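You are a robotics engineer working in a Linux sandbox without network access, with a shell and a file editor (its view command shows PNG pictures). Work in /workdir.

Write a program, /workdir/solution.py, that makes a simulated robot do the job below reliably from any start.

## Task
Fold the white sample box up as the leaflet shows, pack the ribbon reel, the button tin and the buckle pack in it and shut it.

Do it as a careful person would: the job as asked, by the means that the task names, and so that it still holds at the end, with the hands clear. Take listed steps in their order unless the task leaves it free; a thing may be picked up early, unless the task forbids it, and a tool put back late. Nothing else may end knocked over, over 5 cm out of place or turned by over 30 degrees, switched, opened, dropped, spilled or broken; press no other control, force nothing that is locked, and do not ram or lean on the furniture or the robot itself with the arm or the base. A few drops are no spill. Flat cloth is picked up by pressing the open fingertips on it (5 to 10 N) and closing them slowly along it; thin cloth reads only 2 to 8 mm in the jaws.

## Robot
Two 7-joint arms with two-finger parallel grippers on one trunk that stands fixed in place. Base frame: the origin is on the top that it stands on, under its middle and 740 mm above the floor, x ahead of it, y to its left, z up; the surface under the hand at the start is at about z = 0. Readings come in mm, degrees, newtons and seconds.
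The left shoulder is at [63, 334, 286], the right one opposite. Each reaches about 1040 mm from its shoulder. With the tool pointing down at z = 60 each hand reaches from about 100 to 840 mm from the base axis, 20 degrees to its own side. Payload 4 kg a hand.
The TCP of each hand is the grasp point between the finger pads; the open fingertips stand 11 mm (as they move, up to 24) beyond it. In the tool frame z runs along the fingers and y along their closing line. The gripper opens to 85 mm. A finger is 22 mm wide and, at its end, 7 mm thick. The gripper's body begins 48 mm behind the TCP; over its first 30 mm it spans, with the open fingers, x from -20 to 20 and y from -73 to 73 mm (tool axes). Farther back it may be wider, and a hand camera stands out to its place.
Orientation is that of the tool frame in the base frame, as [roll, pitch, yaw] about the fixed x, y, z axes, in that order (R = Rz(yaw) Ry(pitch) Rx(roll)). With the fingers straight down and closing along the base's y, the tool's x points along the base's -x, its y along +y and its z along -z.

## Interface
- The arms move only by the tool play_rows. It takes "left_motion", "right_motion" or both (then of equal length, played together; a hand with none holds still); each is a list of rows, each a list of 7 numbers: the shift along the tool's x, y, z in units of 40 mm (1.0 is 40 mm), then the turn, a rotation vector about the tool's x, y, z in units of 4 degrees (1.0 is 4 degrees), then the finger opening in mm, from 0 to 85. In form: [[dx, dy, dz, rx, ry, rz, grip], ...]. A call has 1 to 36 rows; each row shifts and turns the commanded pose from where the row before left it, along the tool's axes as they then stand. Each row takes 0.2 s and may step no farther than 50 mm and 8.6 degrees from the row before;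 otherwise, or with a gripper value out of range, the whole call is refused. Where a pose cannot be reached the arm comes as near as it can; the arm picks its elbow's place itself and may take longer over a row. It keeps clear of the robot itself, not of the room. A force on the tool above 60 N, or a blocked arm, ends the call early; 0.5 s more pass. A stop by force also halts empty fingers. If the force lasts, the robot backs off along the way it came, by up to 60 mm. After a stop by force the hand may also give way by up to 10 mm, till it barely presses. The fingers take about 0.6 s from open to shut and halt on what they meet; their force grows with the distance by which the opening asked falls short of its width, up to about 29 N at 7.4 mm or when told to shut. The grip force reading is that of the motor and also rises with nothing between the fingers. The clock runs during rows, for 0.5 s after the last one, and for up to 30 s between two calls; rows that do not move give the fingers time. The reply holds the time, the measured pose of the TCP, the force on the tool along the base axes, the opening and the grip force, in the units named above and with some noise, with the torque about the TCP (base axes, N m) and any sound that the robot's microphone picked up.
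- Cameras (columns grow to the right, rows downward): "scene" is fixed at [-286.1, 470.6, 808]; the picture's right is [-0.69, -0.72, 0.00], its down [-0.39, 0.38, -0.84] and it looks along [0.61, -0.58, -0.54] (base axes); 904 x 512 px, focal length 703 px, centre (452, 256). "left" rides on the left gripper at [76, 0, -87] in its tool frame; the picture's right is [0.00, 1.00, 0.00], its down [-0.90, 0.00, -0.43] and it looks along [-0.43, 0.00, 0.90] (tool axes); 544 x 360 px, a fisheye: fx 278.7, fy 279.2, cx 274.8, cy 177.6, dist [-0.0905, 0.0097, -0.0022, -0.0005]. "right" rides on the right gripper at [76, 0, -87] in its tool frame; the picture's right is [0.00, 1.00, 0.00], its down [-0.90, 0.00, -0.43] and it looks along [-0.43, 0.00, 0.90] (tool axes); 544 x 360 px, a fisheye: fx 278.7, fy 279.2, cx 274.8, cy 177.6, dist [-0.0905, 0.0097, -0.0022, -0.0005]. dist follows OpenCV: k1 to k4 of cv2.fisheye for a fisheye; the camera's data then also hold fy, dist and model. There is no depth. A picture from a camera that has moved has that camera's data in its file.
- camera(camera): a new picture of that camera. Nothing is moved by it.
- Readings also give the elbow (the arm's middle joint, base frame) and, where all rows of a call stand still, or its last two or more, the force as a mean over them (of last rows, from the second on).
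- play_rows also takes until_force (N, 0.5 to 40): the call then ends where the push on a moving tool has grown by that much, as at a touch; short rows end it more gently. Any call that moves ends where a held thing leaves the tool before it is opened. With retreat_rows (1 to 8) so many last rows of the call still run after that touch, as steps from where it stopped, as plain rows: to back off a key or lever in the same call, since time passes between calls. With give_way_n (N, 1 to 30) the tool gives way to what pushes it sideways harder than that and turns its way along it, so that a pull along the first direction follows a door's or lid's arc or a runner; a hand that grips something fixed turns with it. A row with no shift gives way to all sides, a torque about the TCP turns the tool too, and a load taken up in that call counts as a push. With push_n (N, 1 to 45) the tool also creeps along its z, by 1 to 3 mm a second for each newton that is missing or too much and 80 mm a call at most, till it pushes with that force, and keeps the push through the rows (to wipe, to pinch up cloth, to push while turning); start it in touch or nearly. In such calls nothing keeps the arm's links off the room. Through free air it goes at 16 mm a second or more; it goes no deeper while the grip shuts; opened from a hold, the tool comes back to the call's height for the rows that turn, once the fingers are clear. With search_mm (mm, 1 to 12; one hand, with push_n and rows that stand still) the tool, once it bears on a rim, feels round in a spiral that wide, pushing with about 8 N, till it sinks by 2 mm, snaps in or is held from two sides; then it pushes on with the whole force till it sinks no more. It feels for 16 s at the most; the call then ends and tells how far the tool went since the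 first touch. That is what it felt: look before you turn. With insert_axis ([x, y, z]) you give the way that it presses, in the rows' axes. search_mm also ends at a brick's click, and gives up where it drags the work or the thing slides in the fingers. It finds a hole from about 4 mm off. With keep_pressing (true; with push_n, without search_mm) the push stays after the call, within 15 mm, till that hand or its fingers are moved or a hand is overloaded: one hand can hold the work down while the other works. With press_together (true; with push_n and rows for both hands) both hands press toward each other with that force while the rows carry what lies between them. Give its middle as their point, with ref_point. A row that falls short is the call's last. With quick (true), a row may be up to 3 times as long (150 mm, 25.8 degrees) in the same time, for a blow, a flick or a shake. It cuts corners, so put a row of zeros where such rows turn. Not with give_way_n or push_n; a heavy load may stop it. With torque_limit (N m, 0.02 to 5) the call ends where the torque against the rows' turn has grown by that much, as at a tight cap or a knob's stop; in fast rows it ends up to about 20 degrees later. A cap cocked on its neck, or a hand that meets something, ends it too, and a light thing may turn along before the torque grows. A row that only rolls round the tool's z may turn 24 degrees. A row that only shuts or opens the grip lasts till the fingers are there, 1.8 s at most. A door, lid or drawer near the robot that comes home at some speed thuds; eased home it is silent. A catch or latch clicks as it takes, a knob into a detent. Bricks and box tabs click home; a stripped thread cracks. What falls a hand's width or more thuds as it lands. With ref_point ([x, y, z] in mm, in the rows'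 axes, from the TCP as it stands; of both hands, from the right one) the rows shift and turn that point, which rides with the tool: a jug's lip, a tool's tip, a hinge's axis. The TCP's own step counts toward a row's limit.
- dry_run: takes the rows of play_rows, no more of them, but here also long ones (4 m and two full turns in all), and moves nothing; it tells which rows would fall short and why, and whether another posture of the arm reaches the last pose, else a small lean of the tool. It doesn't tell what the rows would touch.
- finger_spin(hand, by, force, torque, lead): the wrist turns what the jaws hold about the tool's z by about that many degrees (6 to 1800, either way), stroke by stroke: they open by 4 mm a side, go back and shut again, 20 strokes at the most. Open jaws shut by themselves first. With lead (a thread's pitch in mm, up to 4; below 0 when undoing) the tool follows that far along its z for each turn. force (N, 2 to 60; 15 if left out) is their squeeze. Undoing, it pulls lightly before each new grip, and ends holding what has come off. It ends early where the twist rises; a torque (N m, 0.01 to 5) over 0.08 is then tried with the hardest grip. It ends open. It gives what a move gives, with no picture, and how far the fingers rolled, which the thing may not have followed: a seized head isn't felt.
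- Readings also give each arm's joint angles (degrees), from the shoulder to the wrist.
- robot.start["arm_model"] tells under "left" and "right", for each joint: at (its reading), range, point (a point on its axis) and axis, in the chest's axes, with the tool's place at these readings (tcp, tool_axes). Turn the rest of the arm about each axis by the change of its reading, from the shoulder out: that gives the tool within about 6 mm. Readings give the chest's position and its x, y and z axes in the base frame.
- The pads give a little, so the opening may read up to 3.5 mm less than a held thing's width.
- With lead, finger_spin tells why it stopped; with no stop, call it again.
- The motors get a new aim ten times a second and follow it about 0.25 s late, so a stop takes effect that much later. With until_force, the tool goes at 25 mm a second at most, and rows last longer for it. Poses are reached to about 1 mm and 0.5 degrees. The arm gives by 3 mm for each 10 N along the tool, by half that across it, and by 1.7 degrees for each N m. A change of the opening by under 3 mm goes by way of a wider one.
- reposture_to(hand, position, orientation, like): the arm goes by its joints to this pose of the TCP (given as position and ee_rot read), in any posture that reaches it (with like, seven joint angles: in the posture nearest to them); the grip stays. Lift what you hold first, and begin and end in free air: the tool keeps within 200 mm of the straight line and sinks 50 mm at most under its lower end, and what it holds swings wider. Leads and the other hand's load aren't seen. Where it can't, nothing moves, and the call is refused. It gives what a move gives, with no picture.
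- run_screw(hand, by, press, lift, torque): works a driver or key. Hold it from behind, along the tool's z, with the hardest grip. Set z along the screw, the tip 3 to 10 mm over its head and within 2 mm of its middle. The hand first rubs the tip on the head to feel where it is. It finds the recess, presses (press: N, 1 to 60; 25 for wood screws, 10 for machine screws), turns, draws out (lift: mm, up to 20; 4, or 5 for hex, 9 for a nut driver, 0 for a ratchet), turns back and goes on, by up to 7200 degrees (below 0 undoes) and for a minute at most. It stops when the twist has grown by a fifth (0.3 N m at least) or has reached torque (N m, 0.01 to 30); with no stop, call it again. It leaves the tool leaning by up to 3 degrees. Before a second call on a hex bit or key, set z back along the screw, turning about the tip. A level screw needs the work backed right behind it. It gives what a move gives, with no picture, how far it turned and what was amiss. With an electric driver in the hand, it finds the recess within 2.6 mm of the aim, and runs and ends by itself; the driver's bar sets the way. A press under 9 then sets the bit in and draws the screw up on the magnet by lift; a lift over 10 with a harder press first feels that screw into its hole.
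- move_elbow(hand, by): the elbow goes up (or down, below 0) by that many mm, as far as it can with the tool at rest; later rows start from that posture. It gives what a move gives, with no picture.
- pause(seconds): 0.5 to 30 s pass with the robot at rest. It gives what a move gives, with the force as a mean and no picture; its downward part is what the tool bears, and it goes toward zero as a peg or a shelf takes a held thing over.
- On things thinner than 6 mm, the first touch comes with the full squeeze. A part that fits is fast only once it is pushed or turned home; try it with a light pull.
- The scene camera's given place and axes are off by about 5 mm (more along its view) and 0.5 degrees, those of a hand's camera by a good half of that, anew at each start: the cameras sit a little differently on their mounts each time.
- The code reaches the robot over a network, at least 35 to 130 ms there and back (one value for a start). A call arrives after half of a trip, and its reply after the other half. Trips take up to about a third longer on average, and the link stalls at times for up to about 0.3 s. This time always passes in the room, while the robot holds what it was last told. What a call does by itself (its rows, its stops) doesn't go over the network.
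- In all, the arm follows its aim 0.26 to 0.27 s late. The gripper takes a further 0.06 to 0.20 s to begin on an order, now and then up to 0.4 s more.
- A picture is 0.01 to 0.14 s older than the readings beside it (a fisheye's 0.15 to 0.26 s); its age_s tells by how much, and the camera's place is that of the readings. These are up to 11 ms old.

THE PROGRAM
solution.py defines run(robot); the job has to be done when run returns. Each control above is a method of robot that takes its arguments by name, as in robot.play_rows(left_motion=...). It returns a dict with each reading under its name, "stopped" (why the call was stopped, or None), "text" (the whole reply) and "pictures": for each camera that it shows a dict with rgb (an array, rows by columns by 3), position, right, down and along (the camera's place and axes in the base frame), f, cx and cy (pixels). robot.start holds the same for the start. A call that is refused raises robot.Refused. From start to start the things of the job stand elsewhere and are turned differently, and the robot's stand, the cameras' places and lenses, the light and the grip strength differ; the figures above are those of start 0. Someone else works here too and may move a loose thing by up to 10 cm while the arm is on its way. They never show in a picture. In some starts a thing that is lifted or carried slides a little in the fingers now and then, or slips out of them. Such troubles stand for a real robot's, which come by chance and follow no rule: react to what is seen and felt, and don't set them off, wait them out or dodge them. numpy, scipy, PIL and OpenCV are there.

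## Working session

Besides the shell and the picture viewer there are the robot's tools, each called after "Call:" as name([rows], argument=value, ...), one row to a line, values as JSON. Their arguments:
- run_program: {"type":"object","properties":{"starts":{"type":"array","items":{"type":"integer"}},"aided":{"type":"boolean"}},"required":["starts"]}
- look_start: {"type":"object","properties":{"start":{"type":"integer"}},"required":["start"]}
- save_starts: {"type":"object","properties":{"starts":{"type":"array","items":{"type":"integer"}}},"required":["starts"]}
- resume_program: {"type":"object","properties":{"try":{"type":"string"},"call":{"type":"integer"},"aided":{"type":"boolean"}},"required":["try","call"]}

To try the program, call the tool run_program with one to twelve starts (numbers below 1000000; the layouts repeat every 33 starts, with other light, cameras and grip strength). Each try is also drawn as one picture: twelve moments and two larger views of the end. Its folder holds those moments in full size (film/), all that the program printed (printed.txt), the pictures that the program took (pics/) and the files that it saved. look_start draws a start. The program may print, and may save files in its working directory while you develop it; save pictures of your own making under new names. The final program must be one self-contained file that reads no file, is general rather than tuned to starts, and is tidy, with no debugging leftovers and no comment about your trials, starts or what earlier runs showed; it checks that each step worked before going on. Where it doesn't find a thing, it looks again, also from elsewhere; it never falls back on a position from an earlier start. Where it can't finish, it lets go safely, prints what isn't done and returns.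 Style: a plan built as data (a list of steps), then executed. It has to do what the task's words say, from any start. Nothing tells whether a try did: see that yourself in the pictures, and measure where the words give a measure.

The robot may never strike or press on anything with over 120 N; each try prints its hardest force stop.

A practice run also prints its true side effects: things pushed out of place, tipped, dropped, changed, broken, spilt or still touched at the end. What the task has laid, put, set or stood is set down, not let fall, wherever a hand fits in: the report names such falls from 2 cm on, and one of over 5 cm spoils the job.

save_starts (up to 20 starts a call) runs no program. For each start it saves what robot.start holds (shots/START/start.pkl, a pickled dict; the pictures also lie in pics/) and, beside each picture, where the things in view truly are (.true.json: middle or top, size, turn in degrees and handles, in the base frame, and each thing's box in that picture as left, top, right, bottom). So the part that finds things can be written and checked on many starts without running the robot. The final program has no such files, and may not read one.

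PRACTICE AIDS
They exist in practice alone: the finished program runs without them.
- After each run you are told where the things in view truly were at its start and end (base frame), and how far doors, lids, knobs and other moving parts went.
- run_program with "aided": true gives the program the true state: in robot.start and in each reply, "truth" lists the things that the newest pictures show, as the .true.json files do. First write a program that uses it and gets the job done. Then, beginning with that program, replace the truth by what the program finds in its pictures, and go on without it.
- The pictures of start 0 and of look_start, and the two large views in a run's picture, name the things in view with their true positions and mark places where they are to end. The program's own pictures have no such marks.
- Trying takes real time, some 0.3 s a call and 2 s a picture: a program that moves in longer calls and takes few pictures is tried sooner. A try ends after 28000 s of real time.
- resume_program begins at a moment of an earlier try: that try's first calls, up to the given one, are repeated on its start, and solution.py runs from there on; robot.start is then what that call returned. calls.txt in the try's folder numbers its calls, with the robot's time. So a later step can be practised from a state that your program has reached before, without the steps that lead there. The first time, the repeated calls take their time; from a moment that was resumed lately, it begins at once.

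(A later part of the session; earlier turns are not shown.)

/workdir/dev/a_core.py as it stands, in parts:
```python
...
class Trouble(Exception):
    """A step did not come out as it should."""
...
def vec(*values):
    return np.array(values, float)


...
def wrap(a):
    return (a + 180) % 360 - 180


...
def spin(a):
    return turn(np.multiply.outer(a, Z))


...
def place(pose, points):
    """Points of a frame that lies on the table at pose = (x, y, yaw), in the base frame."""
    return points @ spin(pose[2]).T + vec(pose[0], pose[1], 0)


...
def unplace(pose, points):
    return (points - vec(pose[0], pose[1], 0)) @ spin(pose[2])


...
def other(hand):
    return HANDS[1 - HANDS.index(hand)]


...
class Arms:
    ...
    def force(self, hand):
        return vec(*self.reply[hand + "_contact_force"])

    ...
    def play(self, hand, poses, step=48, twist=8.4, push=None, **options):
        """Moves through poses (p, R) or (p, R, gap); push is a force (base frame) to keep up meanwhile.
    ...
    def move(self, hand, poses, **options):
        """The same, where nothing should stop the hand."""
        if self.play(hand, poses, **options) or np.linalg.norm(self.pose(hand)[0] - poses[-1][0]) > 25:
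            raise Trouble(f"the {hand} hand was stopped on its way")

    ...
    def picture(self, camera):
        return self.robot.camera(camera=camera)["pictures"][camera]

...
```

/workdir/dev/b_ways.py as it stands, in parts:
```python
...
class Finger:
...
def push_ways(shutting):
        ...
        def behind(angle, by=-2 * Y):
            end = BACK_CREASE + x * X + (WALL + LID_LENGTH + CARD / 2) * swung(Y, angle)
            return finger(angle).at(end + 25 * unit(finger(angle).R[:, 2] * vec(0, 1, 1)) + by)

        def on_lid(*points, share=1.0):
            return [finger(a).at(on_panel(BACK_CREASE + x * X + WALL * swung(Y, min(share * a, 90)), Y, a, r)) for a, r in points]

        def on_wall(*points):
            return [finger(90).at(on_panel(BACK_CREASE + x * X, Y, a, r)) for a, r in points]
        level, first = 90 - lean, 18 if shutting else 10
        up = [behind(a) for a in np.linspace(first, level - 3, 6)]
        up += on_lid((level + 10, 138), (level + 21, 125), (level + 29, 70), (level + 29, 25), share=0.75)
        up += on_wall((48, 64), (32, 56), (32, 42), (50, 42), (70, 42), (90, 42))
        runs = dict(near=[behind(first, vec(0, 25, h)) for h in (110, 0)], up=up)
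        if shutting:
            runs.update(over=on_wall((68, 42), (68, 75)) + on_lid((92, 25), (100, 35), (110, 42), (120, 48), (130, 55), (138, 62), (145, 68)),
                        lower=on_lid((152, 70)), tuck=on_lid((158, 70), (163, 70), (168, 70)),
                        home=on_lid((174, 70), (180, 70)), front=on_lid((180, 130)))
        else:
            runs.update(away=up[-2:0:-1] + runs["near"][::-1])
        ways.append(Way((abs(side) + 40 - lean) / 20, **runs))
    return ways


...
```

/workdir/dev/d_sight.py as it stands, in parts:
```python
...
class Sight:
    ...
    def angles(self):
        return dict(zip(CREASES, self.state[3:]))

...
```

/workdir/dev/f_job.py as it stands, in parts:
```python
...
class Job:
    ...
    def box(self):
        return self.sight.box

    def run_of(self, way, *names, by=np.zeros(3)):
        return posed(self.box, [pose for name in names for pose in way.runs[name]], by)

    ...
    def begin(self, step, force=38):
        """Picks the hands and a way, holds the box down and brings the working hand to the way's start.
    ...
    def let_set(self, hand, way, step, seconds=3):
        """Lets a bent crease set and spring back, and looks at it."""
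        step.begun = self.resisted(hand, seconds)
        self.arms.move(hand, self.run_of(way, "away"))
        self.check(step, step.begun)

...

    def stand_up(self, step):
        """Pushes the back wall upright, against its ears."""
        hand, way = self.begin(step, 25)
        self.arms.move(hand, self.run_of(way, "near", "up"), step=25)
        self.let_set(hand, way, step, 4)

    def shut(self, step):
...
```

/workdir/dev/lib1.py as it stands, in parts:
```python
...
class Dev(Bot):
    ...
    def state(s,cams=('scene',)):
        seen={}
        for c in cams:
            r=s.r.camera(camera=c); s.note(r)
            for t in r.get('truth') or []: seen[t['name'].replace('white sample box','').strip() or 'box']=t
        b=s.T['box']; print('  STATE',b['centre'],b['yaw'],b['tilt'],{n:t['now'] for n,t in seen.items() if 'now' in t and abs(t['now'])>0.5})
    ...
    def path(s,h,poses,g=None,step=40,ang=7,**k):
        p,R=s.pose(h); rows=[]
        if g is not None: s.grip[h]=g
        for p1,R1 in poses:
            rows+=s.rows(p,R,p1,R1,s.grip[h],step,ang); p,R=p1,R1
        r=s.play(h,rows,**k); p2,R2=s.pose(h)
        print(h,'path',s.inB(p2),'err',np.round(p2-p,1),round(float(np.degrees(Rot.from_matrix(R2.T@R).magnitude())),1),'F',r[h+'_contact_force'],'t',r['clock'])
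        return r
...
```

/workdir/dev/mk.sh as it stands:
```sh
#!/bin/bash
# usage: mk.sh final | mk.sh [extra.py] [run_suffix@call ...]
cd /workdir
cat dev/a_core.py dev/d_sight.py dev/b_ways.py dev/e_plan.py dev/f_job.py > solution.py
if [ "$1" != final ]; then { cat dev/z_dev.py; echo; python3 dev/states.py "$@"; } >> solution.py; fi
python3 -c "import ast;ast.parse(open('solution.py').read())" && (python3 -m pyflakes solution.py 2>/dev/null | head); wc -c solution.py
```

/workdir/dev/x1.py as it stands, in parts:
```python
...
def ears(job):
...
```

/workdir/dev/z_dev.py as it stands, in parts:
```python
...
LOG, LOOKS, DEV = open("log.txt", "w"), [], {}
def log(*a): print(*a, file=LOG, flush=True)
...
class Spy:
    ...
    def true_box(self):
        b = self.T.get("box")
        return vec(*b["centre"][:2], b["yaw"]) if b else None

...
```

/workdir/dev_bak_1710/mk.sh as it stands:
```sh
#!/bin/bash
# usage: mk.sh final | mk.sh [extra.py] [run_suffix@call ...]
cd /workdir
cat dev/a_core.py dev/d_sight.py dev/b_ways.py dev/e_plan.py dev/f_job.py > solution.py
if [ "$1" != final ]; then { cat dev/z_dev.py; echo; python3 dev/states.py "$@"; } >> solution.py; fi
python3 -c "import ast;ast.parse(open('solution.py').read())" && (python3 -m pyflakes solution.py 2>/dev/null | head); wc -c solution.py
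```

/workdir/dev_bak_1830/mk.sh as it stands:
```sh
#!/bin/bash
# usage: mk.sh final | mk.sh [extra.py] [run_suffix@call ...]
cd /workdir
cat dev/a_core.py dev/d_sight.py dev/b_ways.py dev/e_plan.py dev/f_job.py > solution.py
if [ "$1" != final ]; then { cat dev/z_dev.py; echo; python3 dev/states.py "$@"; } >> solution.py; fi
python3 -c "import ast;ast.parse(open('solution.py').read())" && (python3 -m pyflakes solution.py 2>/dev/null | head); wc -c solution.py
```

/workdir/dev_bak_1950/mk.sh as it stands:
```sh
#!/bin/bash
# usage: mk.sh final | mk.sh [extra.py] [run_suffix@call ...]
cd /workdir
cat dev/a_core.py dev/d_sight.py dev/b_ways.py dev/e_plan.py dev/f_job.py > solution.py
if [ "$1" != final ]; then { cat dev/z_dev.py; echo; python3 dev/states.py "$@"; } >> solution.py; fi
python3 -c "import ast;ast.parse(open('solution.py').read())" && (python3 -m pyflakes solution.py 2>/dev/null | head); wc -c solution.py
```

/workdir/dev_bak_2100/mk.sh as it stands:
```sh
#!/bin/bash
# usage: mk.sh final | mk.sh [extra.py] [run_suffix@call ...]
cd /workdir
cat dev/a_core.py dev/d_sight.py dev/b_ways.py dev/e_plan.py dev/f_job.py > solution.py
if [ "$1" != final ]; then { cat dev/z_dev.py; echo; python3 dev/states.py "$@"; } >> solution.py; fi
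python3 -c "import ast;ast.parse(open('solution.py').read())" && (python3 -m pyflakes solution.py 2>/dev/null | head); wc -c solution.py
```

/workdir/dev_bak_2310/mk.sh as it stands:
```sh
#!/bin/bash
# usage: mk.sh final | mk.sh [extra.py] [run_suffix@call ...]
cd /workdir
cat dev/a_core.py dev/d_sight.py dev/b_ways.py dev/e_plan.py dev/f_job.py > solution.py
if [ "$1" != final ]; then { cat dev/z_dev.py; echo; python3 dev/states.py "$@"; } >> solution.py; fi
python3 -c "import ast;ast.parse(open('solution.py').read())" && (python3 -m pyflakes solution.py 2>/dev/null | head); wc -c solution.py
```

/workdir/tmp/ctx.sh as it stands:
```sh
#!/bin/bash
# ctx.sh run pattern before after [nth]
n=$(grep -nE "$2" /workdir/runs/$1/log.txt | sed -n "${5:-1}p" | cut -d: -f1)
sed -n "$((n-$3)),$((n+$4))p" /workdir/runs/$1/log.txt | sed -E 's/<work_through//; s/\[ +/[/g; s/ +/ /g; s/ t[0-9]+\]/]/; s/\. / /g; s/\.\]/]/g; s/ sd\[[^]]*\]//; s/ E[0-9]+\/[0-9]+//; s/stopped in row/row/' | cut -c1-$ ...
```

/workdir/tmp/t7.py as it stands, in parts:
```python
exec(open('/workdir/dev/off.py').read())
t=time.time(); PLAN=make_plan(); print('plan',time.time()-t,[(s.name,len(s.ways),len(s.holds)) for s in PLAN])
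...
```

```bash
cd /workdir; for r in runs/08[56]_* runs/090_*; do n=$(grep -n "== shut" $r/log.txt | head -1 | cut -d: -f1); [ -z "$n" ] && continue; echo "$r: $(tail -n +$n $r/log.txt | grep -m1 -B12 'move<shut' | grep -E 'fit@' | tail -1 | sed -E 's/.*ERR/ERR/; s/ +/ /g' | cut -c1-70) || $(tail -n +$n $r/log.txt | grep -m1 'move<shut' | sed -E 's/ +/ /g; s/.*move<shut//' | cut -c1-110)"; done
```

```text
runs/085_start75: ERR[0.4 0.8 0. ]  ||  R[-48.1 112.7 55.7] F[ 0.2 1.6 -0.4] g0 H20 | back=88
runs/085_start76: ERR[1.1 0.2 0.5]  ||  R[-40.9 114.5 56. ] F[-0.7 2.3 -0.3] g0 E41/126 J[ -4 -51 -146 111 -12 65 54] H19 | back=87
runs/085_start78: ERR[-0.1 -1.2 -0.1] back:26/36 lid:14/-0 ||  R[ 39.7 113.5 56.6] F[-0.1 0.9 0.4] g0 H20 | rbe=89 back=84
runs/085_start80: ERR[ 0.4 1.1 -0.2]  ||  R[ 3.2 118. 50. ] F[-0.6 2.6 -0.9] g0 H19 | back=78 rbe=89 lbe=89
runs/085_start82: ERR[-1.1 -2.1 -0.2]  ||  L[ 45.1 114.2 53.9] F[0.6 2.9 0.1] g0 E58/69 H20 | rbe=90 back=87 lid=0
runs/085_start86: ERR[-1.7 0.4 -0.6]  ||  L[ 0.2 113.2 57.9] F[0.7 2.4 0.2] g0 E65/47 H20 | back=88 rbe=90
runs/085_start87: ERR[-0.6 0.8 0.3]  ||  R[ 0.2 114.5 53.3] F[-0.8 1.5 -1.2] g0 H21 | rbe=89 back=86 lbe=89 lid=8
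runs/085_start88: ERR[1.9 1.8 0. ] back:32/39 lid:16/6 ||  L[ 47.3 112. 55.9] F[ 1. 0.9 -0.3] g0 H20 | back=86
runs/085_start93: ERR[ 4.5 0.5 -0. ]  ||  R[-45.3 114. 54. ] F[-0.8 1.7 -0.5] g0 H20 | lbe=89 rbe=89 back=86
runs/085_start97: ERR[-2.5 0.1 0.7]  ||  R[ 0.3 111.3 52.3] F[ 0.8 1.4 -0.9] g0 H19 | back=87 lid=4
runs/086_start77: ERR[-1.3 1. 0.1] lid:1/9 ||  R[-48.5 113.9 57. ] F[ 1.2 2.3 -0.3] g0 H19 | rbe=89 back=87 lbe=90
runs/086_start79: ERR[ 1.2 0. -0.2]  ||  L[ 50.2 113.5 56.1] F[ 0.7 0.5 -0.2] g0 H19 | back=88 lbe=90
runs/086_start81: ERR[ 3.1 8.3 -0. ]  ||  L[ 0.6 112.8 55.6] F[ 0.5 2.9 -1.1] g0 H20 | lid=6 back=85
runs/086_start83: ERR[-0.5 -0.9 0.3]  ||  L[ 46.6 112.5 58.9] F[ 0.9 2.2 -0.2] g0 H20 | back=90 lbe=90
runs/086_start84: ERR[-1.3 -1.2 -0.1]  ||  L[ 48.7 112.4 56.6] F[-0.6 1.7 -0.6] g0 H20 | lbe=90 back=89 rbe=90
runs/086_start85: ERR[0.4 1. 0.5]  ||  R[-47.4 111.8 58.3] F[0.1 2.3 0. ] g0 E73/11 H18 | rbe=90 back=90
runs/086_start89: ERR[ 0. -0. 0.5]  ||  R[-49. 111.6 56.4] F[-0.3 2.7 0.5] g0 H19 | rbe=90 back=90 lbe=90
runs/086_start90: ERR[0.4 1.1 0. ]  ||  L[ 0. 114. 54.2] F[0.3 3. 0.2] g0 H19 | lbe=89
runs/086_start94: ERR[-0. 0.2 0.5]  ||  R[ -0.3 112. 51.3] F[ 0.4 3.5 -0.7] g0 H20 | back=90
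runs/086_start96: ERR[ 0.7 -1.2 -0.1]  ||  L[-48.7 109.1 61.3] F[ 0.9 2.6 -0.1] g0 E18/61 H19 | back=88 lbe=90
runs/086_start98: ERR[-1.3 0.3 -0.6]  ||  L[ -2.2 112. 55.9] F[1.5 2.3 0.2] g0 H20 | back=87 rbe=89
runs/090_start100: ERR[-1. 0.4 -0.1]  ||  R[ 1.2 112.7 53.5] F[ 0.9 2.7 -0.2] g0 H20 | rbe=90 back=89
runs/090_start101: ERR[-0. 2. -0.2]  ||  L[ 47.3 113.8 54. ] F[-0.6 1.8 0.4] g0 H18 | rbe=89 back=85 lbe=89
runs/090_start102: ERR[-0.5 0.9 -0.3]  ||  L[ 45.1 114.5 52.8] F[-0.3 2.6 -0.8] g0 H19 | back=84 lid=2
runs/090_start108: ERR[ 0.2 2.1 -0.2]  ||  R[-44.7 112.2 53.5] F[-0.4 2.2 -2. ] g0 H20 | back=87 rbe=89
runs/090_start109: ERR[-1.1 0.6 -0.4]  ||  R[-44. 113.7 53.8] F[ 0.9 2.7 -0.6] g0 H19 | back=88
runs/090_start113: ERR[2.7 3.9 0.1]  ||  R[ -2.1 162.3 56. ] F[-0.3 -4. -3. ] g0 H-1 STOP stopped in row 28 (left hand): the force on the tool passed 
runs/090_start116: ERR[-0.6 1.9 -0.2]  ||  L[ 47. 113.6 57.4] F[ 1.5 2.6 -0.3] g0 E78/9 H20 | back=85
runs/090_start121: ERR[-1.1 -1.2 -0.5]  ||  L[-45.1 113.3 54.9] F[ 1. 1.5 -0.9] g0 E68/22 H19 | back=88 lid=0 rbe=90
runs/090_start128: ERR[-1.3 1.2 0.1]  ||  R[ -0.9 112.7 55.6] F[ 0.4 3.3 -0.8] g0 H20 | lbe=90 back=90
runs/090_start130: ERR[-2.7 0.5 -0.3]  ||  R[ -2. 115.5 54.4] F[-0.2 1.7 -0.4] g0 E66/38 H20 | back=73 rbe=89 lid=30 box[ -24. -161. 72.]
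runs/090_start131: ERR[ 2.2 -1.2 -0.3]  ||  R[ -1.3 112.3 54.7] F[-0.5 2.7 -0.3] g0 H20 | lid=15 back=84
runs/090_start99: ERR[ 0.6 -1.4 0. ]  ||  L[ 43.6 113.6 56.6] F[-0.3 1.7 -0.1] g0 H18 | lid=0 back=88 rbe=90
```

```bash
cd /workdir; cat > dev/u_up.py <<'EOF'
def shut_exp(self, step):
    arms = self.arms
    hand, way = self.begin(step, 20)
    for pose in self.run_of(way, "near", "up"):
        stopped = arms.play(hand, [pose], step=25)
        log("      helper", arms.force(other(hand)) @ spin(self.box[2]), unplace(self.box, arms.pose(other(hand))[0]))
        arms.picture("scene")
        if stopped: break
    raise SystemExit
Job.shut = shut_exp
EOF
dev/mk.sh dev/u_up.py 090_start113@691; cat dev/states.py | head -30
```

```text
246819 solution.py
import sys, glob, base64
S, extra = {}, ""
for a in sys.argv[1:]:
    if a.endswith(".py"): extra += open(a).read()
    elif "@" in a:
        suf, c = a.split("@"); d = sorted(glob.glob(f"/workdir/runs/*{suf}"))[-1]
        t = [float(l.split()[1]) for l in open(d + "/calls.txt") if l.split()[0] == c][0]
        S[t] = base64.b64encode(open(f"{d}/state{int(c):04d}.pkl", "rb").read()).decode()
print("STATE =", repr(S)); print(extra)
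```

View /workdir/runs/090_start113/film/09_1089s.png

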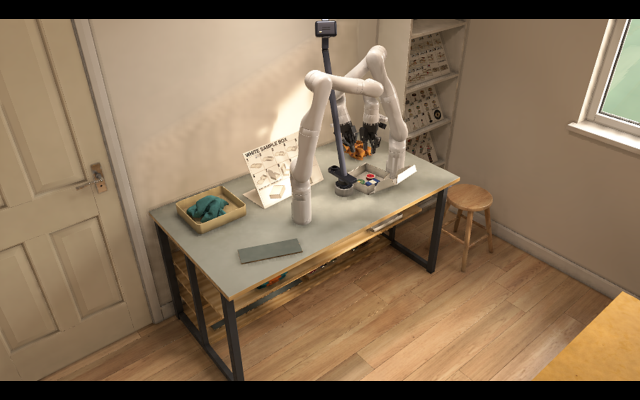

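Call:
resume_program(try="090_start113", call=691, aided=true)

```text
start 113: the program ran to its end; ended at 1131 s after 55 calls; force stops 0; side effects: trim box front is still touched; trim box roll is still touched; trim box back is still touched; picture: runs/091_start113/film.png
truly, at the start (base frame, mm): white sample box middle [40.0, -162.0, 2.0], turned 5.0 degrees; ribbon reel middle [202.0, -506.0, 19.0], turned 158.0 degrees; white sample box inside top [40.0, -161.0, 3.0], turned 5.0 degrees; button tin middle [170.0, -585.0, 18.0], turned 158.0 degrees; buckle pack middle [133.0, -676.0, 18.0], turned 158.0 degrees; trimmings board middle [166.0, -594.0, 5.0], turned 158.0 degrees; teal t-shirt middle [-278.0, -654.0, 36.0]; sample basket middle [-270.0, -650.0, 30.0], turned 90.0 degrees
truly, at the end (base frame, mm): white sample box middle [0.0, 160.0, 2.0], turned -82.0 degrees; ribbon reel middle [-11.0, 201.0, 13.0], turned -135.0 degrees; button tin middle [-4.0, 117.0, 12.0], turned 136.0 degrees; buckle pack middle [42.0, 167.0, 12.0], turned 0.0 degrees; white sample box wall top middle [-82.0, 149.0, 52.0], turned to 91.4 degrees (shut 90.0, open 0.0); white sample box back wall middle [91.0, 172.0, 27.0], turned to 77.6 degrees (shut 90.0, open 0.0); white sample box front wall middle [-86.0, 148.0, 27.0], turned to 90.5 degrees (shut 90.0, open 0.0); white sample box inner wall middle [-79.0, 149.0, 27.0], turned to 87.8 degrees (shut 90.0, open 0.0); white sample box left back ear middle [74.0, 238.0, 27.0], turned to 88.9 degrees (shut 90.0, open 0.0); white sample box lid middle [75.0, 170.0, 130.0], turned to 27.5 degrees (shut 90.0, open 0.0); white sample box right back ear middle [91.0, 103.0, 27.0], turned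 to 88.9 degrees (shut 90.0, open 0.0); white sample box left lid wing middle [44.0, 255.0, 128.0], turned to 98.2 degrees (shut 90.0, open 0.0); white sample box right lid wing middle [67.0, 79.0, 128.0], turned to 98.6 degrees (shut 90.0, open 0.0); white sample box left side middle [-13.0, 255.0, 27.0], turned to 90.0 degrees (shut 90.0, open 0.0); white sample box right side middle [12.0, 64.0, 27.0], turned to 90.0 degrees (shut 90.0, open 0.0); white sample box lid flap middle [34.0, 164.0, 213.0], turned to 64.4 degrees (shut 90.0, open 0.0)
truly, parts that move: white sample box right side turns from 90 (shut) to 0 (open) degrees: 0 at the start, 0 to 159.9 on the way, 90 at the end; white sample box back wall turns from 90 (shut) to 0 (open) degrees: -0 at the start, -0.8 to 90.1 on the way, 77.6 at the end; white sample box front wall turns from 90 (shut) to 0 (open) degrees: -0 at the start, -0 to 91.1 on the way, 90.5 at the end; white sample box right back ear turns from 90 (shut) to 0 (open) degrees: 0 at the start, -75.1 to 155.9 on the way, 88.9 at the end; white sample box right front ear turns from 90 (shut) to 0 (open) degrees: -0 at the start, -75.1 to 147.4 on the way, 89.6 at the end; white sample box wall top turns from 90 (shut) to 0 (open) degrees: -0 at the start, -0 to 97.1 on the way, 91.4 at the end; white sample box left side turns from 90 (shut) to 0 (open) degrees: 0 at the start, 0 to 160.1 on the way, 90 at the end; white sample box inner wall turns from 90 (shut) to 0 (open) degrees: -0 at the start, -0 to 109.8 on the way, 87.8 at the end
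calls 746 t1130 cpu8 slides 0 maxerr 5.6 short 0
```

```bash
cd /workdir; W=200 tmp/ctx.sh 091_start113 'move<begin' 0 42 | grep -v "^ *$" | paste - - | sed -E 's/shut_exp<?//' | cut -c1-220
```

```text
 [710] move<begin R[0.6 325.5 174.1] F[0.1 1 -0.6] g0 H20 | 	 [711]  R[-0.5 326.8 174.6] F[0.8 0.5 -0.4] g0 H21 | 
 helper [0.3 -0.6 20.6] [1.6 -94.3 77.4]	 [713]  R[-0.6 325.5 63.3] F[0.4 0.6 -0.5] g0 H20 | 
 helper [0.2 0.4 20 ] [1.6 -94.3 77.4]	 [715]  R[0.5 300.6 64.4] F[-0.5 0.3 0.1] g0 H21 | 
 helper [-0.4 0.5 20.6] [1.6 -94.3 77.4]	 [717]  R[0.5 290.6 83.8] F[-0.3 -0.3 0.6] g0 H20 | 
 helper [-0.6 -1 20.4] [1.6 -94.3 77.4]	 [719]  R[-0.6 282.6 102.6] F[0.1 0.4 -0.6] g0 H21 | 
 helper [0.1 -0.4 20.9] [1.6 -94.3 77.4]	 [721]  R[0.4 269.8 119.7] F[-0.1 -0.2 0.6] g0 H21 | 
 helper [0.2 -0 20.8] [1.6 -94.3 77.4]	 [723]  R[0.4 254.8 136 ] F[0.2 -0.4 0.9] g0 H21 | back=41
 helper [0.2 -0 20.9] [1.6 -94.3 77.4]	 [725]  R[-0.4 240 151.8] F[0 0.3 -0.5] g0 H20 | back=47
 helper [-0.4 -0 20.5] [1.6 -94.4 77.4]	 [727]  R[-0.2 217.3 167.4] F[0.3 0.6 0.5] g0 H21 | back=54
 helper [-0.3 -0.3 20.7] [1.6 -94.4 77.4]	 [729]  R[0.3 182.2 171.5] F[-0.4 0.1 -1.3] g0 H20 | back=63 lid=2
 helper [0.4 -0.6 20.1] [1.6 -94.5 77.3]	 [731]  R[-0.6 151 125.3] F[0.1 -1.4 0.6] g0 H20 | back=67 lbe=88
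 helper [0.2 -0.6 20.4] [1.6 -94.6 77.3]	 [733]  R[-1.7 156.8 96.8] F[2.4 16.6 25.9] g0 H20 | back=52 lid=17 flap=77
 helper [-0.3 -0.8 19.8] [1.6 -94.7 77.3]	 [735]  R[2.2 141.5 42.7] F[0.3 0.6 0.3] g0 H19 | back=39 lbe=87 lid=32 box[-1 160 -82]
 helper [0.7 -5.9 18.6] [2.5 -98.3 78.3]	 [737]  R[-0.5 158.1 41.4] F[-0.5 1.1 0.1] g0 H19 | back=33
 helper [0.7 -6 19.4] [2.5 -98.2 78.3]	 [739]  R[0.3 146.9 33.5] F[0.5 -0.1 -0.2] g0 H19 | back=35
 helper [0.6 -5.4 19 ] [2.4 -98.2 78.3]	 [741]  R[0.7 138.7 44.6] F[-0.2 1.2 -1.4] g0 H20 | back=42 lid=30
 helper [0.3 -5.1 19.7] [2.4 -98.2 78.3]	 [743]  R[-0.2 126.8 51.1] F[0.7 2 -0.4] g0 H19 | back=58 lid=28
 helper [-0.4 -4.7 19 ] [2.4 -98.1 78.3]	 [745]  R[-0.6 111.8 56 ] F[-0.5 3.2 -0.2] g0 H20 | back=78 lbe=89
 helper [1.1 -4.9 19.8] [2.4 -98.1 78.3]	
```

```bash
cd /workdir; python3 - <<'EOF'
import sys; sys.path.insert(0,'/workdir/dev'); from ed import *
sub('b_ways.py', '''        up = [behind(a) for a in np.linspace(first, level - 3, 6)]
        up += on_lid((level + 10, 138), (level + 21, 125), (level + 29, 70), (level + 29, 25), share=0.75)
        up += on_wall((48, 64), (32, 56), (32, 42), (50, 42), (70, 42), (90, 42))
        runs = dict(near=[behind(first, vec(0, 25, h)) for h in (110, 0)], up=up)
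''', '''        lift = [behind(a) for a in np.linspace(first, level - 3, 6)] + on_lid((level + 10, 138), (level + 21, 125), share=0.75)
        under = on_lid((level + 29, 70), (level + 29, 25), share=0.9) + on_wall((48, 64), (32, 56), (32, 42))
        up = on_wall((50, 42), (70, 42), (90, 42))
        runs = dict(near=[behind(first, vec(0, 25, h)) for h in (110, 0)], lift=lift, under=under, up=up)
''')
sub('b_ways.py', '''away=up[-2:0:-1] + runs["near"][::-1])''', '''away=(lift + under + up)[-2:0:-1] + runs["near"][::-1])''')
sub('f_job.py', '''    def stand_up(self, step):
        """Pushes the back wall upright, against its ears."""
        hand, way = self.begin(step, 25)
        self.arms.move(hand, self.run_of(way, "near", "up"), step=25)
        self.let_set(hand, way, step, 4)
''', '''    def push_up(self, step, force):
        """Gets a hand in under the open lid and pushes the back wall upright, against its ears."""
        arms = self.arms
        hand, way = self.begin(step, force)
        arms.move(hand, self.run_of(way, "near", "lift"), step=25)
        if arms.play(hand, self.run_of(way, "under"), step=25, until_force=7):
            raise Trouble("the lid's edge catches on the hand")
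        arms.move(hand, self.run_of(way, "up"), step=25)
        if arms.force(other(hand))[2] < 6:
            raise Trouble("the box has slipped from under the holding hand")
        return hand, way

    def stand_up(self, step):
        self.let_set(*self.push_up(step, 25), step, 4)
''')
sub('f_job.py', '''        hand, way = self.begin(step, 20)
        arms.move(hand, self.run_of(way, "near", "up"), step=25)
        if arms.force(other(hand))[2] < 6:
            raise Trouble("the box has slipped from under the holding hand")
        self.angles.update(back=40, lid=20)
''', '''        hand, way = self.push_up(step, 20)
        self.angles.update(back=40, lid=20)
''')
EOF
cat > dev/u_up.py <<'EOF'
def shut_exp(self, step):
    arms = self.arms
    hand, way = self.begin(step, 20)
    true = DEV["spy"].true_box()
    self.sight.state[:3] = np.r_[place(true, ERR)[:2], self.box[2] + wrap(true[2] - self.box[2])]
    arms.move(hand, self.run_of(way, "near", "lift"), step=25)
    for pose in self.run_of(way, "under", "up"):
        stopped = arms.play(hand, [pose], step=25, until_force=7)
        arms.picture("scene")
        if stopped: break
    raise SystemExit
Job.shut = shut_exp
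ERR = vec(0, 6, 0)
EOF
dev/mk.sh dev/u_up.py 090_start113@691
```

```text
247279 solution.py
```

Call:
resume_program(try="090_start113", call=691, aided=true)

```text
start 113: the program ran to its end; ended at 1126 s after 33 calls; force stops 0; side effects: trim box front is still touched; trim box roll is still touched; trim box back is still touched; picture: runs/092_start113/film.png
truly, at the start (base frame, mm): white sample box middle [40.0, -162.0, 2.0], turned 5.0 degrees; ribbon reel middle [202.0, -506.0, 19.0], turned 158.0 degrees; white sample box inside top [40.0, -161.0, 3.0], turned 5.0 degrees; button tin middle [170.0, -585.0, 18.0], turned 158.0 degrees; buckle pack middle [133.0, -676.0, 18.0], turned 158.0 degrees; trimmings board middle [166.0, -594.0, 5.0], turned 158.0 degrees; teal t-shirt middle [-278.0, -654.0, 36.0]; sample basket middle [-270.0, -650.0, 30.0], turned 90.0 degrees
truly, at the end (base frame, mm): white sample box middle [5.0, 162.0, 2.0], turned -82.0 degrees; ribbon reel middle [-6.0, 202.0, 13.0], turned -134.0 degrees; white sample box inside top [7.0, 162.0, 3.0], turned -82.0 degrees; button tin middle [1.0, 119.0, 12.0], turned 136.0 degrees; buckle pack middle [47.0, 169.0, 12.0], turned 0.0 degrees; white sample box wall top middle [-78.0, 150.0, 52.0], turned to 91.4 degrees (shut 90.0, open 0.0); white sample box back wall middle [95.0, 174.0, 27.0], turned to 81.1 degrees (shut 90.0, open 0.0); white sample box front wall middle [-81.0, 149.0, 27.0], turned to 89.5 degrees (shut 90.0, open 0.0); white sample box inner wall middle [-74.0, 150.0, 27.0], turned to 87.8 degrees (shut 90.0, open 0.0); white sample box lid middle [110.0, 176.0, 133.0], turned to 0.7 degrees (shut 90.0, open 0.0); white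 sample box left back ear middle [78.0, 240.0, 27.0], turned to 89.1 degrees (shut 90.0, open 0.0); white sample box right back ear middle [97.0, 106.0, 27.0], turned to 89.1 degrees (shut 90.0, open 0.0); white sample box left lid wing middle [79.0, 262.0, 139.0], turned to 98.2 degrees (shut 90.0, open 0.0); white sample box right lid wing middle [104.0, 85.0, 139.0], turned to 98.6 degrees (shut 90.0, open 0.0); white sample box left side middle [-8.0, 257.0, 27.0], turned to 90.1 degrees (shut 90.0, open 0.0); white sample box right side middle [18.0, 66.0, 27.0], turned to 90.1 degrees (shut 90.0, open 0.0)
truly, parts that move: white sample box right back ear turns from 90 (shut) to 0 (open) degrees: 88.4 at the start, 88.4 to 89.1 on the way, 89.1 at the end; white sample box back wall turns from 90 (shut) to 0 (open) degrees: 38.5 at the start, 38.5 to 81.1 on the way, 81.1 at the end; white sample box left back ear turns from 90 (shut) to 0 (open) degrees: 86.6 at the start, 86.6 to 89.1 on the way, 89.1 at the end; white sample box wall top turns from 90 (shut) to 0 (open) degrees: 91.4 at the start, 91.4 to 91.4 on the way, 91.4 at the end; white sample box right side turns from 90 (shut) to 0 (open) degrees: 90.1 at the start, 90.1 to 90.1 on the way, 90.1 at the end; white sample box left side turns from 90 (shut) to 0 (open) degrees: 90.1 at the start, 90.1 to 90.1 on the way, 90.1 at the end; white sample box inner wall turns from 90 (shut) to 0 (open) degrees: 87.8 at the start, 87.8 to 87.8 on the way, 87.8 at the end; white sample box lid turns from 90 (shut) to 0 (open) degrees: -0.2 at the start, -0.2 to 2.8 on the way, 0.7 at the end
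calls 724 t1126 cpu8 slides 0 maxerr 4.1 short 0
```

```bash
cd /workdir; W=200 tmp/ctx.sh 092_start113 'move<begin' 0 12 | grep -v "^ *$" | sed -E 's/shut_exp<?//' | cut -c1-220
```

```text
 [707] move<begin R[-0 326.7 173.5] F[0.9 1.5 -1 ] g0 H20 | 
 [708] move< R[1.2 183.7 172.7] F[0.3 1.4 -0.5] g0 H20 | back=62 lid=2
 [709]  R[-0.8 140.4 128.8] F[-0.6 0.9 0.5] g0 H20 | back=72 lbe=89
 [711]  R[-0 133.1 84.8] F[0.3 0.9 0.1] g0 H20 | back=68
 [713]  R[-0.3 155.2 59.8] F[0.6 -0.4 -0.2] g0 H20 | back=59
 [715]  R[0 158.7 41.1] F[0.4 0.4 0.1] g0 H19 | back=56
 [717]  R[0.2 146.2 34.7] F[-0.5 -0 -0.8] g0 H20 | back=58
 [719]  R[0.6 139.5 43.7] F[-0.5 -0.3 0 ] g0 H20 | back=62
 [721]  R[-0.3 126.3 51.3] F[0.4 0.2 0 ] g0 H20 | back=67
 [723]  R[0.3 112.8 54.9] F[1.1 2.5 0.8] g0 H20 | back=81 lid=1
```

```bash
cd /workdir; sed -i 's/^ERR = .*/ERR = vec(0, -6, 0)/' dev/u_up.py; dev/mk.sh dev/u_up.py 090_start113@691
```

```text
247280 solution.py
```

Call:
resume_program(try="090_start113", call=691, aided=true)

```text
start 113: the program ran to its end; ended at 1125 s after 34 calls; force stops 0; side effects: trim box front is still touched; trim box roll is still touched; trim box back is still touched; picture: runs/093_start113/film.png
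truly, at the start (base frame, mm): white sample box middle [40.0, -162.0, 2.0], turned 5.0 degrees; ribbon reel middle [202.0, -506.0, 19.0], turned 158.0 degrees; white sample box inside top [40.0, -161.0, 3.0], turned 5.0 degrees; button tin middle [170.0, -585.0, 18.0], turned 158.0 degrees; buckle pack middle [133.0, -676.0, 18.0], turned 158.0 degrees; trimmings board middle [166.0, -594.0, 5.0], turned 158.0 degrees; teal t-shirt middle [-278.0, -654.0, 36.0]; sample basket middle [-270.0, -650.0, 30.0], turned 90.0 degrees
truly, at the end (base frame, mm): white sample box middle [5.0, 162.0, 4.0], turned -82.0 degrees; ribbon reel middle [-7.0, 202.0, 15.0], turned -134.0 degrees; button tin middle [1.0, 119.0, 14.0], turned 136.0 degrees; buckle pack middle [46.0, 169.0, 15.0], turned 0.0 degrees; white sample box wall top middle [-79.0, 150.0, 52.0], turned to 91.4 degrees (shut 90.0, open 0.0); white sample box back wall middle [90.0, 173.0, 32.0], turned to 90.5 degrees (shut 90.0, open 0.0); white sample box front wall middle [-82.0, 149.0, 27.0], turned to 89.5 degrees (shut 90.0, open 0.0); white sample box inner wall middle [-75.0, 150.0, 27.0], turned to 87.8 degrees (shut 90.0, open 0.0); white sample box left back ear middle [77.0, 240.0, 31.0], turned to 90.2 degrees (shut 90.0, open 0.0); white sample box right back ear middle [96.0, 106.0, 31.0], turned to 90.2 degrees (shut 90.0, open 0.0); white sample box lid middle [85.0, 173.0, 139.0], turned to 0.8 degrees (shut 90.0, open 0.0); white sample box left lid wing middle [53.0, 258.0, 141.0], turned to 98.2 degrees (shut 90.0, open 0.0); white sample box right lid wing middle [78.0, 82.0, 141.0], turned to 98.6 degrees (shut 90.0, open 0.0); white sample box left side middle [-9.0, 257.0, 29.0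], turned to 90.1 degrees (shut 90.0, open 0.0); white sample box right side middle [18.0, 66.0, 29.0], turned to 90.1 degrees (shut 90.0, open 0.0); white sample box lid flap middle [62.0, 169.0, 228.0], turned to 63.4 degrees (shut 90.0, open 0.0)
truly, parts that move: white sample box right back ear turns from 90 (shut) to 0 (open) degrees: 88.4 at the start, 88.4 to 90.2 on the way, 90.2 at the end; white sample box back wall turns from 90 (shut) to 0 (open) degrees: 38.5 at the start, 38.5 to 90.5 on the way, 90.5 at the end; white sample box left back ear turns from 90 (shut) to 0 (open) degrees: 86.6 at the start, 86.6 to 90.2 on the way, 90.2 at the end; white sample box wall top turns from 90 (shut) to 0 (open) degrees: 91.4 at the start, 91.4 to 91.4 on the way, 91.4 at the end; white sample box right side turns from 90 (shut) to 0 (open) degrees: 90.1 at the start, 90.1 to 90.1 on the way, 90.1 at the end; white sample box left side turns from 90 (shut) to 0 (open) degrees: 90.1 at the start, 90.1 to 90.1 on the way, 90.1 at the end; white sample box inner wall turns from 90 (shut) to 0 (open) degrees: 87.8 at the start, 87.8 to 87.8 on the way, 87.8 at the end; white sample box lid turns from 90 (shut) to 0 (open) degrees: -0.2 at the start, -0.2 to 3.1 on the way, 0.8 at the end
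calls 725 t1125 cpu6 slides 0 maxerr 4.3 short 0
```

```bash
cd /workdir; W=200 tmp/ctx.sh 093_start113 'move<begin' 0 12 | grep -v "^ *$" | sed -E 's/shut_exp<?//' | cut -c1-220; sed -i 's/^ERR = .*/ERR = vec(0, 5, 0)/; s/^    hand, way = self.begin/    step.ways = step.ways[1::2]\n    hand, way = self.begin/' dev/u_up.py; dev/mk.sh dev/u_up.py 090_start113@691
```

```text
 [708] move<begin R[0.2 328.1 173.4] F[-1.2 0.4 0.4] g0 H22 | 
 [709] move< R[0.4 181.7 171.6] F[0.2 0.8 0.3] g0 H20 | back=66 lbe=88 lid=3
 [710]  R[0 141.9 129.6] F[0.2 1.8 0 ] g0 H20 | back=77
 [712]  R[-0.3 133.1 85.6] F[1.5 1.7 -0.4] g0 H20 | 
 [714]  R[0 154.2 59.1] F[0.3 0.8 -0.9] g0 H20 | back=63
 [716]  R[0.1 158.3 40.8] F[-0.1 0.2 -0.4] g0 H20 | back=59
 [718]  R[0.5 147 34.2] F[-0.3 0 0.3] g0 H20 | back=62
 [720]  R[0.1 138.7 44.2] F[-0.5 -0.4 0.6] g0 H19 | back=66
 [722]  R[-0.5 126.9 51.4] F[0.4 2.6 -0.4] g0 H20 | back=75 lid=1
 [724]  R[-0.3 116 55.3] F[-0.9 6.8 0.6] g0 H20 | back=90 rbe=90 lbe=90 tilt2
247311 solution.py
```

Call:
resume_program(try="090_start113", call=691, aided=true)

```text
start 113: the program ran to its end; ended at 1126 s after 33 calls; force stops 0; side effects: trim box front is still touched; trim box roll is still touched; trim box back is still touched; picture: runs/094_start113/film.png
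truly, at the start (base frame, mm): white sample box middle [40.0, -162.0, 2.0], turned 5.0 degrees; ribbon reel middle [202.0, -506.0, 19.0], turned 158.0 degrees; white sample box inside top [40.0, -161.0, 3.0], turned 5.0 degrees; button tin middle [170.0, -585.0, 18.0], turned 158.0 degrees; buckle pack middle [133.0, -676.0, 18.0], turned 158.0 degrees; trimmings board middle [166.0, -594.0, 5.0], turned 158.0 degrees; teal t-shirt middle [-278.0, -654.0, 36.0]; sample basket middle [-270.0, -650.0, 30.0], turned 90.0 degrees
truly, at the end (base frame, mm): white sample box middle [5.0, 162.0, 2.0], turned -82.0 degrees; ribbon reel middle [-6.0, 202.0, 13.0], turned -134.0 degrees; white sample box inside top [7.0, 162.0, 3.0], turned -82.0 degrees; button tin middle [1.0, 119.0, 12.0], turned 136.0 degrees; buckle pack middle [47.0, 169.0, 12.0], turned 0.0 degrees; white sample box wall top middle [-78.0, 150.0, 52.0], turned to 91.4 degrees (shut 90.0, open 0.0); white sample box back wall middle [95.0, 174.0, 28.0], turned to 81.5 degrees (shut 90.0, open 0.0); white sample box front wall middle [-81.0, 149.0, 27.0], turned to 89.5 degrees (shut 90.0, open 0.0); white sample box inner wall middle [-74.0, 150.0, 27.0], turned to 87.8 degrees (shut 90.0, open 0.0); white sample box lid middle [108.0, 176.0, 134.0], turned to 1.3 degrees (shut 90.0, open 0.0); white sample box right back ear middle [97.0, 106.0, 28.0], turned to 89.1 degrees (shut 90.0, open 0.0); white sample box left back ear middle [78.0, 240.0, 28.0], turned to 89.1 degrees (shut 90.0, open 0.0); white sample box right lid wing middle [102.0, 85.0, 139.0], turned to 98.6 degrees (shut 90.0, open 0.0); white sample box left lid wing middle [77.0, 262.0, 139.0], turned to 98.2 degrees (shut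 90.0, open 0.0); white sample box left side middle [-8.0, 257.0, 27.0], turned to 90.1 degrees (shut 90.0, open 0.0); white sample box right side middle [18.0, 66.0, 27.0], turned to 90.1 degrees (shut 90.0, open 0.0)
truly, parts that move: white sample box right back ear turns from 90 (shut) to 0 (open) degrees: 88.4 at the start, 88.4 to 89.1 on the way, 89.1 at the end; white sample box back wall turns from 90 (shut) to 0 (open) degrees: 38.5 at the start, 38.5 to 81.5 on the way, 81.5 at the end; white sample box left back ear turns from 90 (shut) to 0 (open) degrees: 86.6 at the start, 86.6 to 89.1 on the way, 89.1 at the end; white sample box wall top turns from 90 (shut) to 0 (open) degrees: 91.4 at the start, 91.4 to 91.4 on the way, 91.4 at the end; white sample box right side turns from 90 (shut) to 0 (open) degrees: 90.1 at the start, 90.1 to 90.1 on the way, 90.1 at the end; white sample box left side turns from 90 (shut) to 0 (open) degrees: 90.1 at the start, 90.1 to 90.1 on the way, 90.1 at the end; white sample box inner wall turns from 90 (shut) to 0 (open) degrees: 87.8 at the start, 87.8 to 87.8 on the way, 87.8 at the end; white sample box lid turns from 90 (shut) to 0 (open) degrees: -0.2 at the start, -0.2 to 3.9 on the way, 1.3 at the end
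calls 724 t1126 cpu7 slides 0 maxerr 2.7 short 0
```

```bash
cd /workdir; W=200 tmp/ctx.sh 094_start113 'move<begin' 0 12 | grep -v "^ *$" | sed -E 's/shut_exp<?//' | cut -c1-220
```

```text
 [707] move<begin R[0 326.4 173.9] F[0.4 -0.1 1.6] g0 H22 | 
 [708] move< R[-0.6 154.1 185 ] F[-0.4 1.1 -0.8] g0 H21 | back=71 lbe=88 lid=4
 [709]  R[-0.6 119.7 136.5] F[0.1 0.1 -0.1] g0 H20 | back=80
 [711]  R[0.2 118.3 91.9] F[-0.1 0.8 0.9] g0 H20 | back=78
 [713]  R[0.2 152.8 63.5] F[-0 -0.1 -0.9] g0 H19 | back=66
 [715]  R[0.2 156.5 45.5] F[-0.1 0 -0.5] g0 H21 | back=62
 [717]  R[-0.1 143.4 37.7] F[0.9 -0 0.3] g0 H20 | back=65
 [719]  R[-0.2 136.5 48.1] F[0.5 0.7 -0.5] g0 H20 | back=69
 [721]  R[0 124.5 56.1] F[-0.2 0.3 -0.5] g0 H20 | back=74
 [723]  R[0.6 110.6 58.5] F[-0.3 2.5 -0.2] g0 H20 | back=81 lid=1
```

```bash
cd /workdir; dev/mk.sh 090_start113@716; W=210 tmp/ctx.sh 090_start108 'Trouble the right hand was stopped' 9 4; W=210 tmp/ctx.sh 090_start108 'Trouble the box is not' 16 2
```

```text
246758 solution.py
 [522] travel<park L[223.4 -315.4 205.8] F[-1.3 1.2 0 ] g0 | 
 [523] travel<park L[508 -491.2 150.9] F[-0.5 -0.1 -0.1] g0 | 
 [524] travel<park L[765 -354.2 264 ] F[0.6 0.7 -0.8] g0 | 
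 [525] travel<park L[812.8 -280.7 300.6] F[0.3 -0.8 0.2] g0 | 
 [526] travel<go R[-182.6 137.3 386.6] F[-0.2 0.8 -0.2] g76 J[117 -31 137 58 16 104 -50] | 
 [527] raise_elbow<travel J[121 -30 148 57 10 103 -46] | 
 [528] travel<go R[-130 -373.5 377.1] F[-0.3 -0.8 -0.3] g76 J[176 -44 106 53 41 108 -72] | 
 [529] raise_elbow<travel J[176 -44 106 53 41 108 -72] | 
 [530] travel<go R[-124.1 -381.2 379.6] F[-0.1 -0.5 0 ] g76 J[175 -49 91 53 52 113 -78] TEXT row 1: joint 1 at its end (1 is at the shoulder); short by 34.0 mm and 4.0 degrees) | 
!! pack: Trouble the right hand was stopped on its way
 [531] release<start_afresh L[813.1 -280.9 300.8] F[-0.1 -0 0.2] g0 | 
 [532] release<start_afresh R[-124.1 -381.2 379.6] F[0 0.1 -0 ] g76 J[175 -49 91 53 52 113 -78] | 
 [533] rise<start_afresh R[-124.7 -382.1 380.6] F[-0.4 -0.3 0.5] g76 J[176 -49 91 53 52 114 -78] | 
 [534] rise<start_afresh | 

 search moved [-2.1 4.5 -0.1]
 fit@640 share 0.56 n358 moved[-0.5 -2.4 0.2] ERR[0.5 -1.8 0.2] lid:-0/9
 search moved [-1 6 0]
 fit@640 share 0.56 n357 moved[-0.7 -4.1 0 ] ERR[1.4 -2 0.2] lid:-0/9
 [641] move<come_down L[34.9 -107.4 114.7] F[0.5 -0.4 -0.6] g0 | 
 [642] move<reach L[34.1 -91.1 91 ] F[-0.2 -0.2 0.3] g0 | 
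 [643] touch<come_down L[34.6 -91.5 78.1] F[0.3 -1.5 1 ] g0 touch | 
 [644] stay<hold L[34.2 -89.1 78.6] F[3.1 -4.2 14 ] g0 H19 | 
 [645] hold<begin L[34.2 -90 78.7] F[-0.1 -0.8 17.1] g0 H17 | 
 [646] travel<go R[-43.3 325.6 262.6] F[0.3 -0.3 0.1] g0 H18 | 
 [647] raise_elbow<travel H20 | 
 fit@650 share 0.32 n321 moved[1.3 -1.7 -0.4] ERR[0.8 -2.5 -0.2] back:23/38 lid:-0/9
 search moved [0.5 1.2 1.6]
 fit@650 share 0.32 n314 moved[1.1 -1.2 -0.5] ERR[1.1 -0.7 1.3] back:24/38 lid:-0/9
 search moved [0.8 1.5 1.8]
 fit@650 share 0.31 n313 moved[0.9 -1.9 -0.9] ERR[1.2 -1.1 1.1] back:24/38 lid:-0/9
!! shut: Trouble the box is not to be seen as it should be
 [651] release<start_afresh R[-43.7 325 263.4] F[0 0.1 0.1] g0 H19 | 
 [652] let_go<release L[35.9 -92.6 98.5] F[0.7 -0.6 -0.4] g0 | 
```

Call:
resume_program(try="090_start113", call=716, aided=true)

```text
start 113: the program ran to its end; ended at 1201 s after 47 calls; force stops 1, the hardest at 60 N; side effects: none; picture: runs/095_start113/film.png
truly, at the start (base frame, mm): white sample box middle [40.0, -162.0, 2.0], turned 5.0 degrees; ribbon reel middle [202.0, -506.0, 19.0], turned 158.0 degrees; white sample box inside top [40.0, -161.0, 3.0], turned 5.0 degrees; button tin middle [170.0, -585.0, 18.0], turned 158.0 degrees; buckle pack middle [133.0, -676.0, 18.0], turned 158.0 degrees; trimmings board middle [166.0, -594.0, 5.0], turned 158.0 degrees; teal t-shirt middle [-278.0, -654.0, 36.0]; sample basket middle [-270.0, -650.0, 30.0], turned 90.0 degrees
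truly, at the end (base frame, mm): white sample box middle [-105.0, 139.0, 2.0], turned -85.0 degrees; white sample box wall top middle [-189.0, 132.0, 52.0], turned to 91.3 degrees (shut 90.0, open 0.0); white sample box lid middle [-98.0, 140.0, 49.0], turned to 94.6 degrees (shut 90.0, open 0.0); white sample box front wall middle [-192.0, 132.0, 27.0], turned to 89.4 degrees (shut 90.0, open 0.0); white sample box inner wall middle [-185.0, 132.0, 27.0], turned to 88.0 degrees (shut 90.0, open 0.0); white sample box lid flap middle [-180.0, 133.0, 25.0], turned to 85.1 degrees (shut 90.0, open 0.0); white sample box left side middle [-114.0, 235.0, 27.0], turned to 90.0 degrees (shut 90.0, open 0.0); white sample box right lid wing middle [-93.0, 51.0, 29.0], turned to 98.6 degrees (shut 90.0, open 0.0); white sample box right side middle [-97.0, 43.0, 27.0], turned to 90.0 degrees (shut 90.0, open 0.0); white sample box back wall middle [-18.0, 147.0, 27.0], turned to 87.7 degrees (shut 90.0, open 0.0); checked neckerchief middle [-292.0, 369.0, 21.0]
truly, parts that move: white sample box right back ear turns from 90 (shut) to 0 (open) degrees: 88.4 at the start, 87.9 to 90 on the way, 89.5 at the end; white sample box back wall turns from 90 (shut) to 0 (open) degrees: 38.5 at the start, 10.1 to 90.5 on the way, 87.7 at the end; white sample box left back ear turns from 90 (shut) to 0 (open) degrees: 86.6 at the start, 85.7 to 90 on the way, 89.5 at the end; white sample box wall top turns from 90 (shut) to 0 (open) degrees: 91.4 at the start, 91.3 to 91.4 on the way, 91.3 at the end; white sample box right side turns from 90 (shut) to 0 (open) degrees: 90.1 at the start, 90 to 90.1 on the way, 90 at the end; white sample box left side turns from 90 (shut) to 0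 (open) degrees: 90.1 at the start, 90 to 90.1 on the way, 90 at the end; white sample box inner wall turns from 90 (shut) to 0 (open) degrees: 87.8 at the start, 87.8 to 88 on the way, 88 at the end; white sample box lid turns from 90 (shut) to 0 (open) degrees: -0.2 at the start, -0.2 to 94.6 on the way, 94.6 at the end
The box is folded, packed and shut.
calls 763 t1200 cpu11 slides 0 maxerr 18.0 short 0
```

```bash
cd /workdir; W=200 tmp/ctx.sh 095_start113 'move<begin' 0 22 | grep -v "^ *$" | cut -c1-220
```

```text
 [732] move<begin R[-0.8 326.3 174.6] F[-0.1 0.3 1.2] g0 H18 | 
 [733] move<push_up R[-0.7 183.6 170.6] F[0.1 0.7 0.1] g0 H21 | back=36 lid=39
 [734] push_up<shut R[1 146.6 34.7] F[0.5 0.3 0 ] g0 H20 | lid=37
 [735] move<push_up R[-1.5 113.2 54.5] F[-0.6 3 0.2] g0 H20 | back=83 lbe=89 lid=30
 [736] shut R[0.8 50.6 112.1] F[0.8 1.5 0.4] g0 H20 | back=90 rbe=90 lid=52
 [737] move<shut L[-35.3 -137.1 94.7] F[0.2 0.6 0.6] g0 | 
 [738] move<shut R[0.7 44.5 104.4] F[-0.3 0.2 0 ] g0 | lid=60
 [739] move<shut L[-36.1 -80.5 85.4] F[-0.3 -1.5 -0.9] g0 | flap=103
 [740] shut R[-0.1 41.9 99.2] F[-0.1 3.8 6 ] g0 | lid=65 flap=112
 [741] move<shut L[-34.3 -84.2 85.7] F[-0.5 -2.1 0.6] g0 | flap=110
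 [742] shut R[-0.2 39.9 95.4] F[1.5 4.5 9.1] g0 | lid=69 flap=114
 [743] move<shut L[-34.7 -90.2 84.8] F[-0 -2.1 -0.5] g0 | lid=71 flap=110
 [744] shut R[-0.4 38.2 89.6] F[2.6 3.5 10.5] g0 | lid=76 flap=114
 [745] move<shut L[-36.2 -138.9 104.2] F[0.2 0.4 0.9] g0 | lid=84 flap=95
 [746] shut R[0.4 36 79.5] F[-1.3 0.6 2.2] g0 | lid=91 flap=90
 [747] shut R[1.1 35.6 78.2] F[0.7 0.7 1.2] g0 touch | lid=92 flap=88
 [748] pause<shut L[-35.9 -138.7 103.8] F[0 0 -0.1] g0 R[0.6 35.8 78.3] F[0.3 0.2 0.9] g0 | 
 [749] shut R[0.8 35.3 117.8] F[-0.2 -0.4 0.6] g0 | back=88 lid=94 flap=85
 [750] travel<park L[-51.6 -94.3 301.7] F[-0.2 0.5 0.9] g0 J[135 0 -15 107 0 72 21] | 
 [751] move<shut R[-0.2 -23.7 111.5] F[-0.4 -0.6 -0.8] g0 | 
 [752] touch<shut R[-0.8 -24.4 76 ] F[0.4 -0.2 0.9] g0 touch | 
 [753] shut R[-0.4 -25.1 125.8] F[-0.4 0 0.3] g0 | 
 [754] travel<park L[-100.3 -111.5 299.8] F[0.3 -0.7 -0.9] g0 J[138 1 -22 107 0 72 45] | 
```

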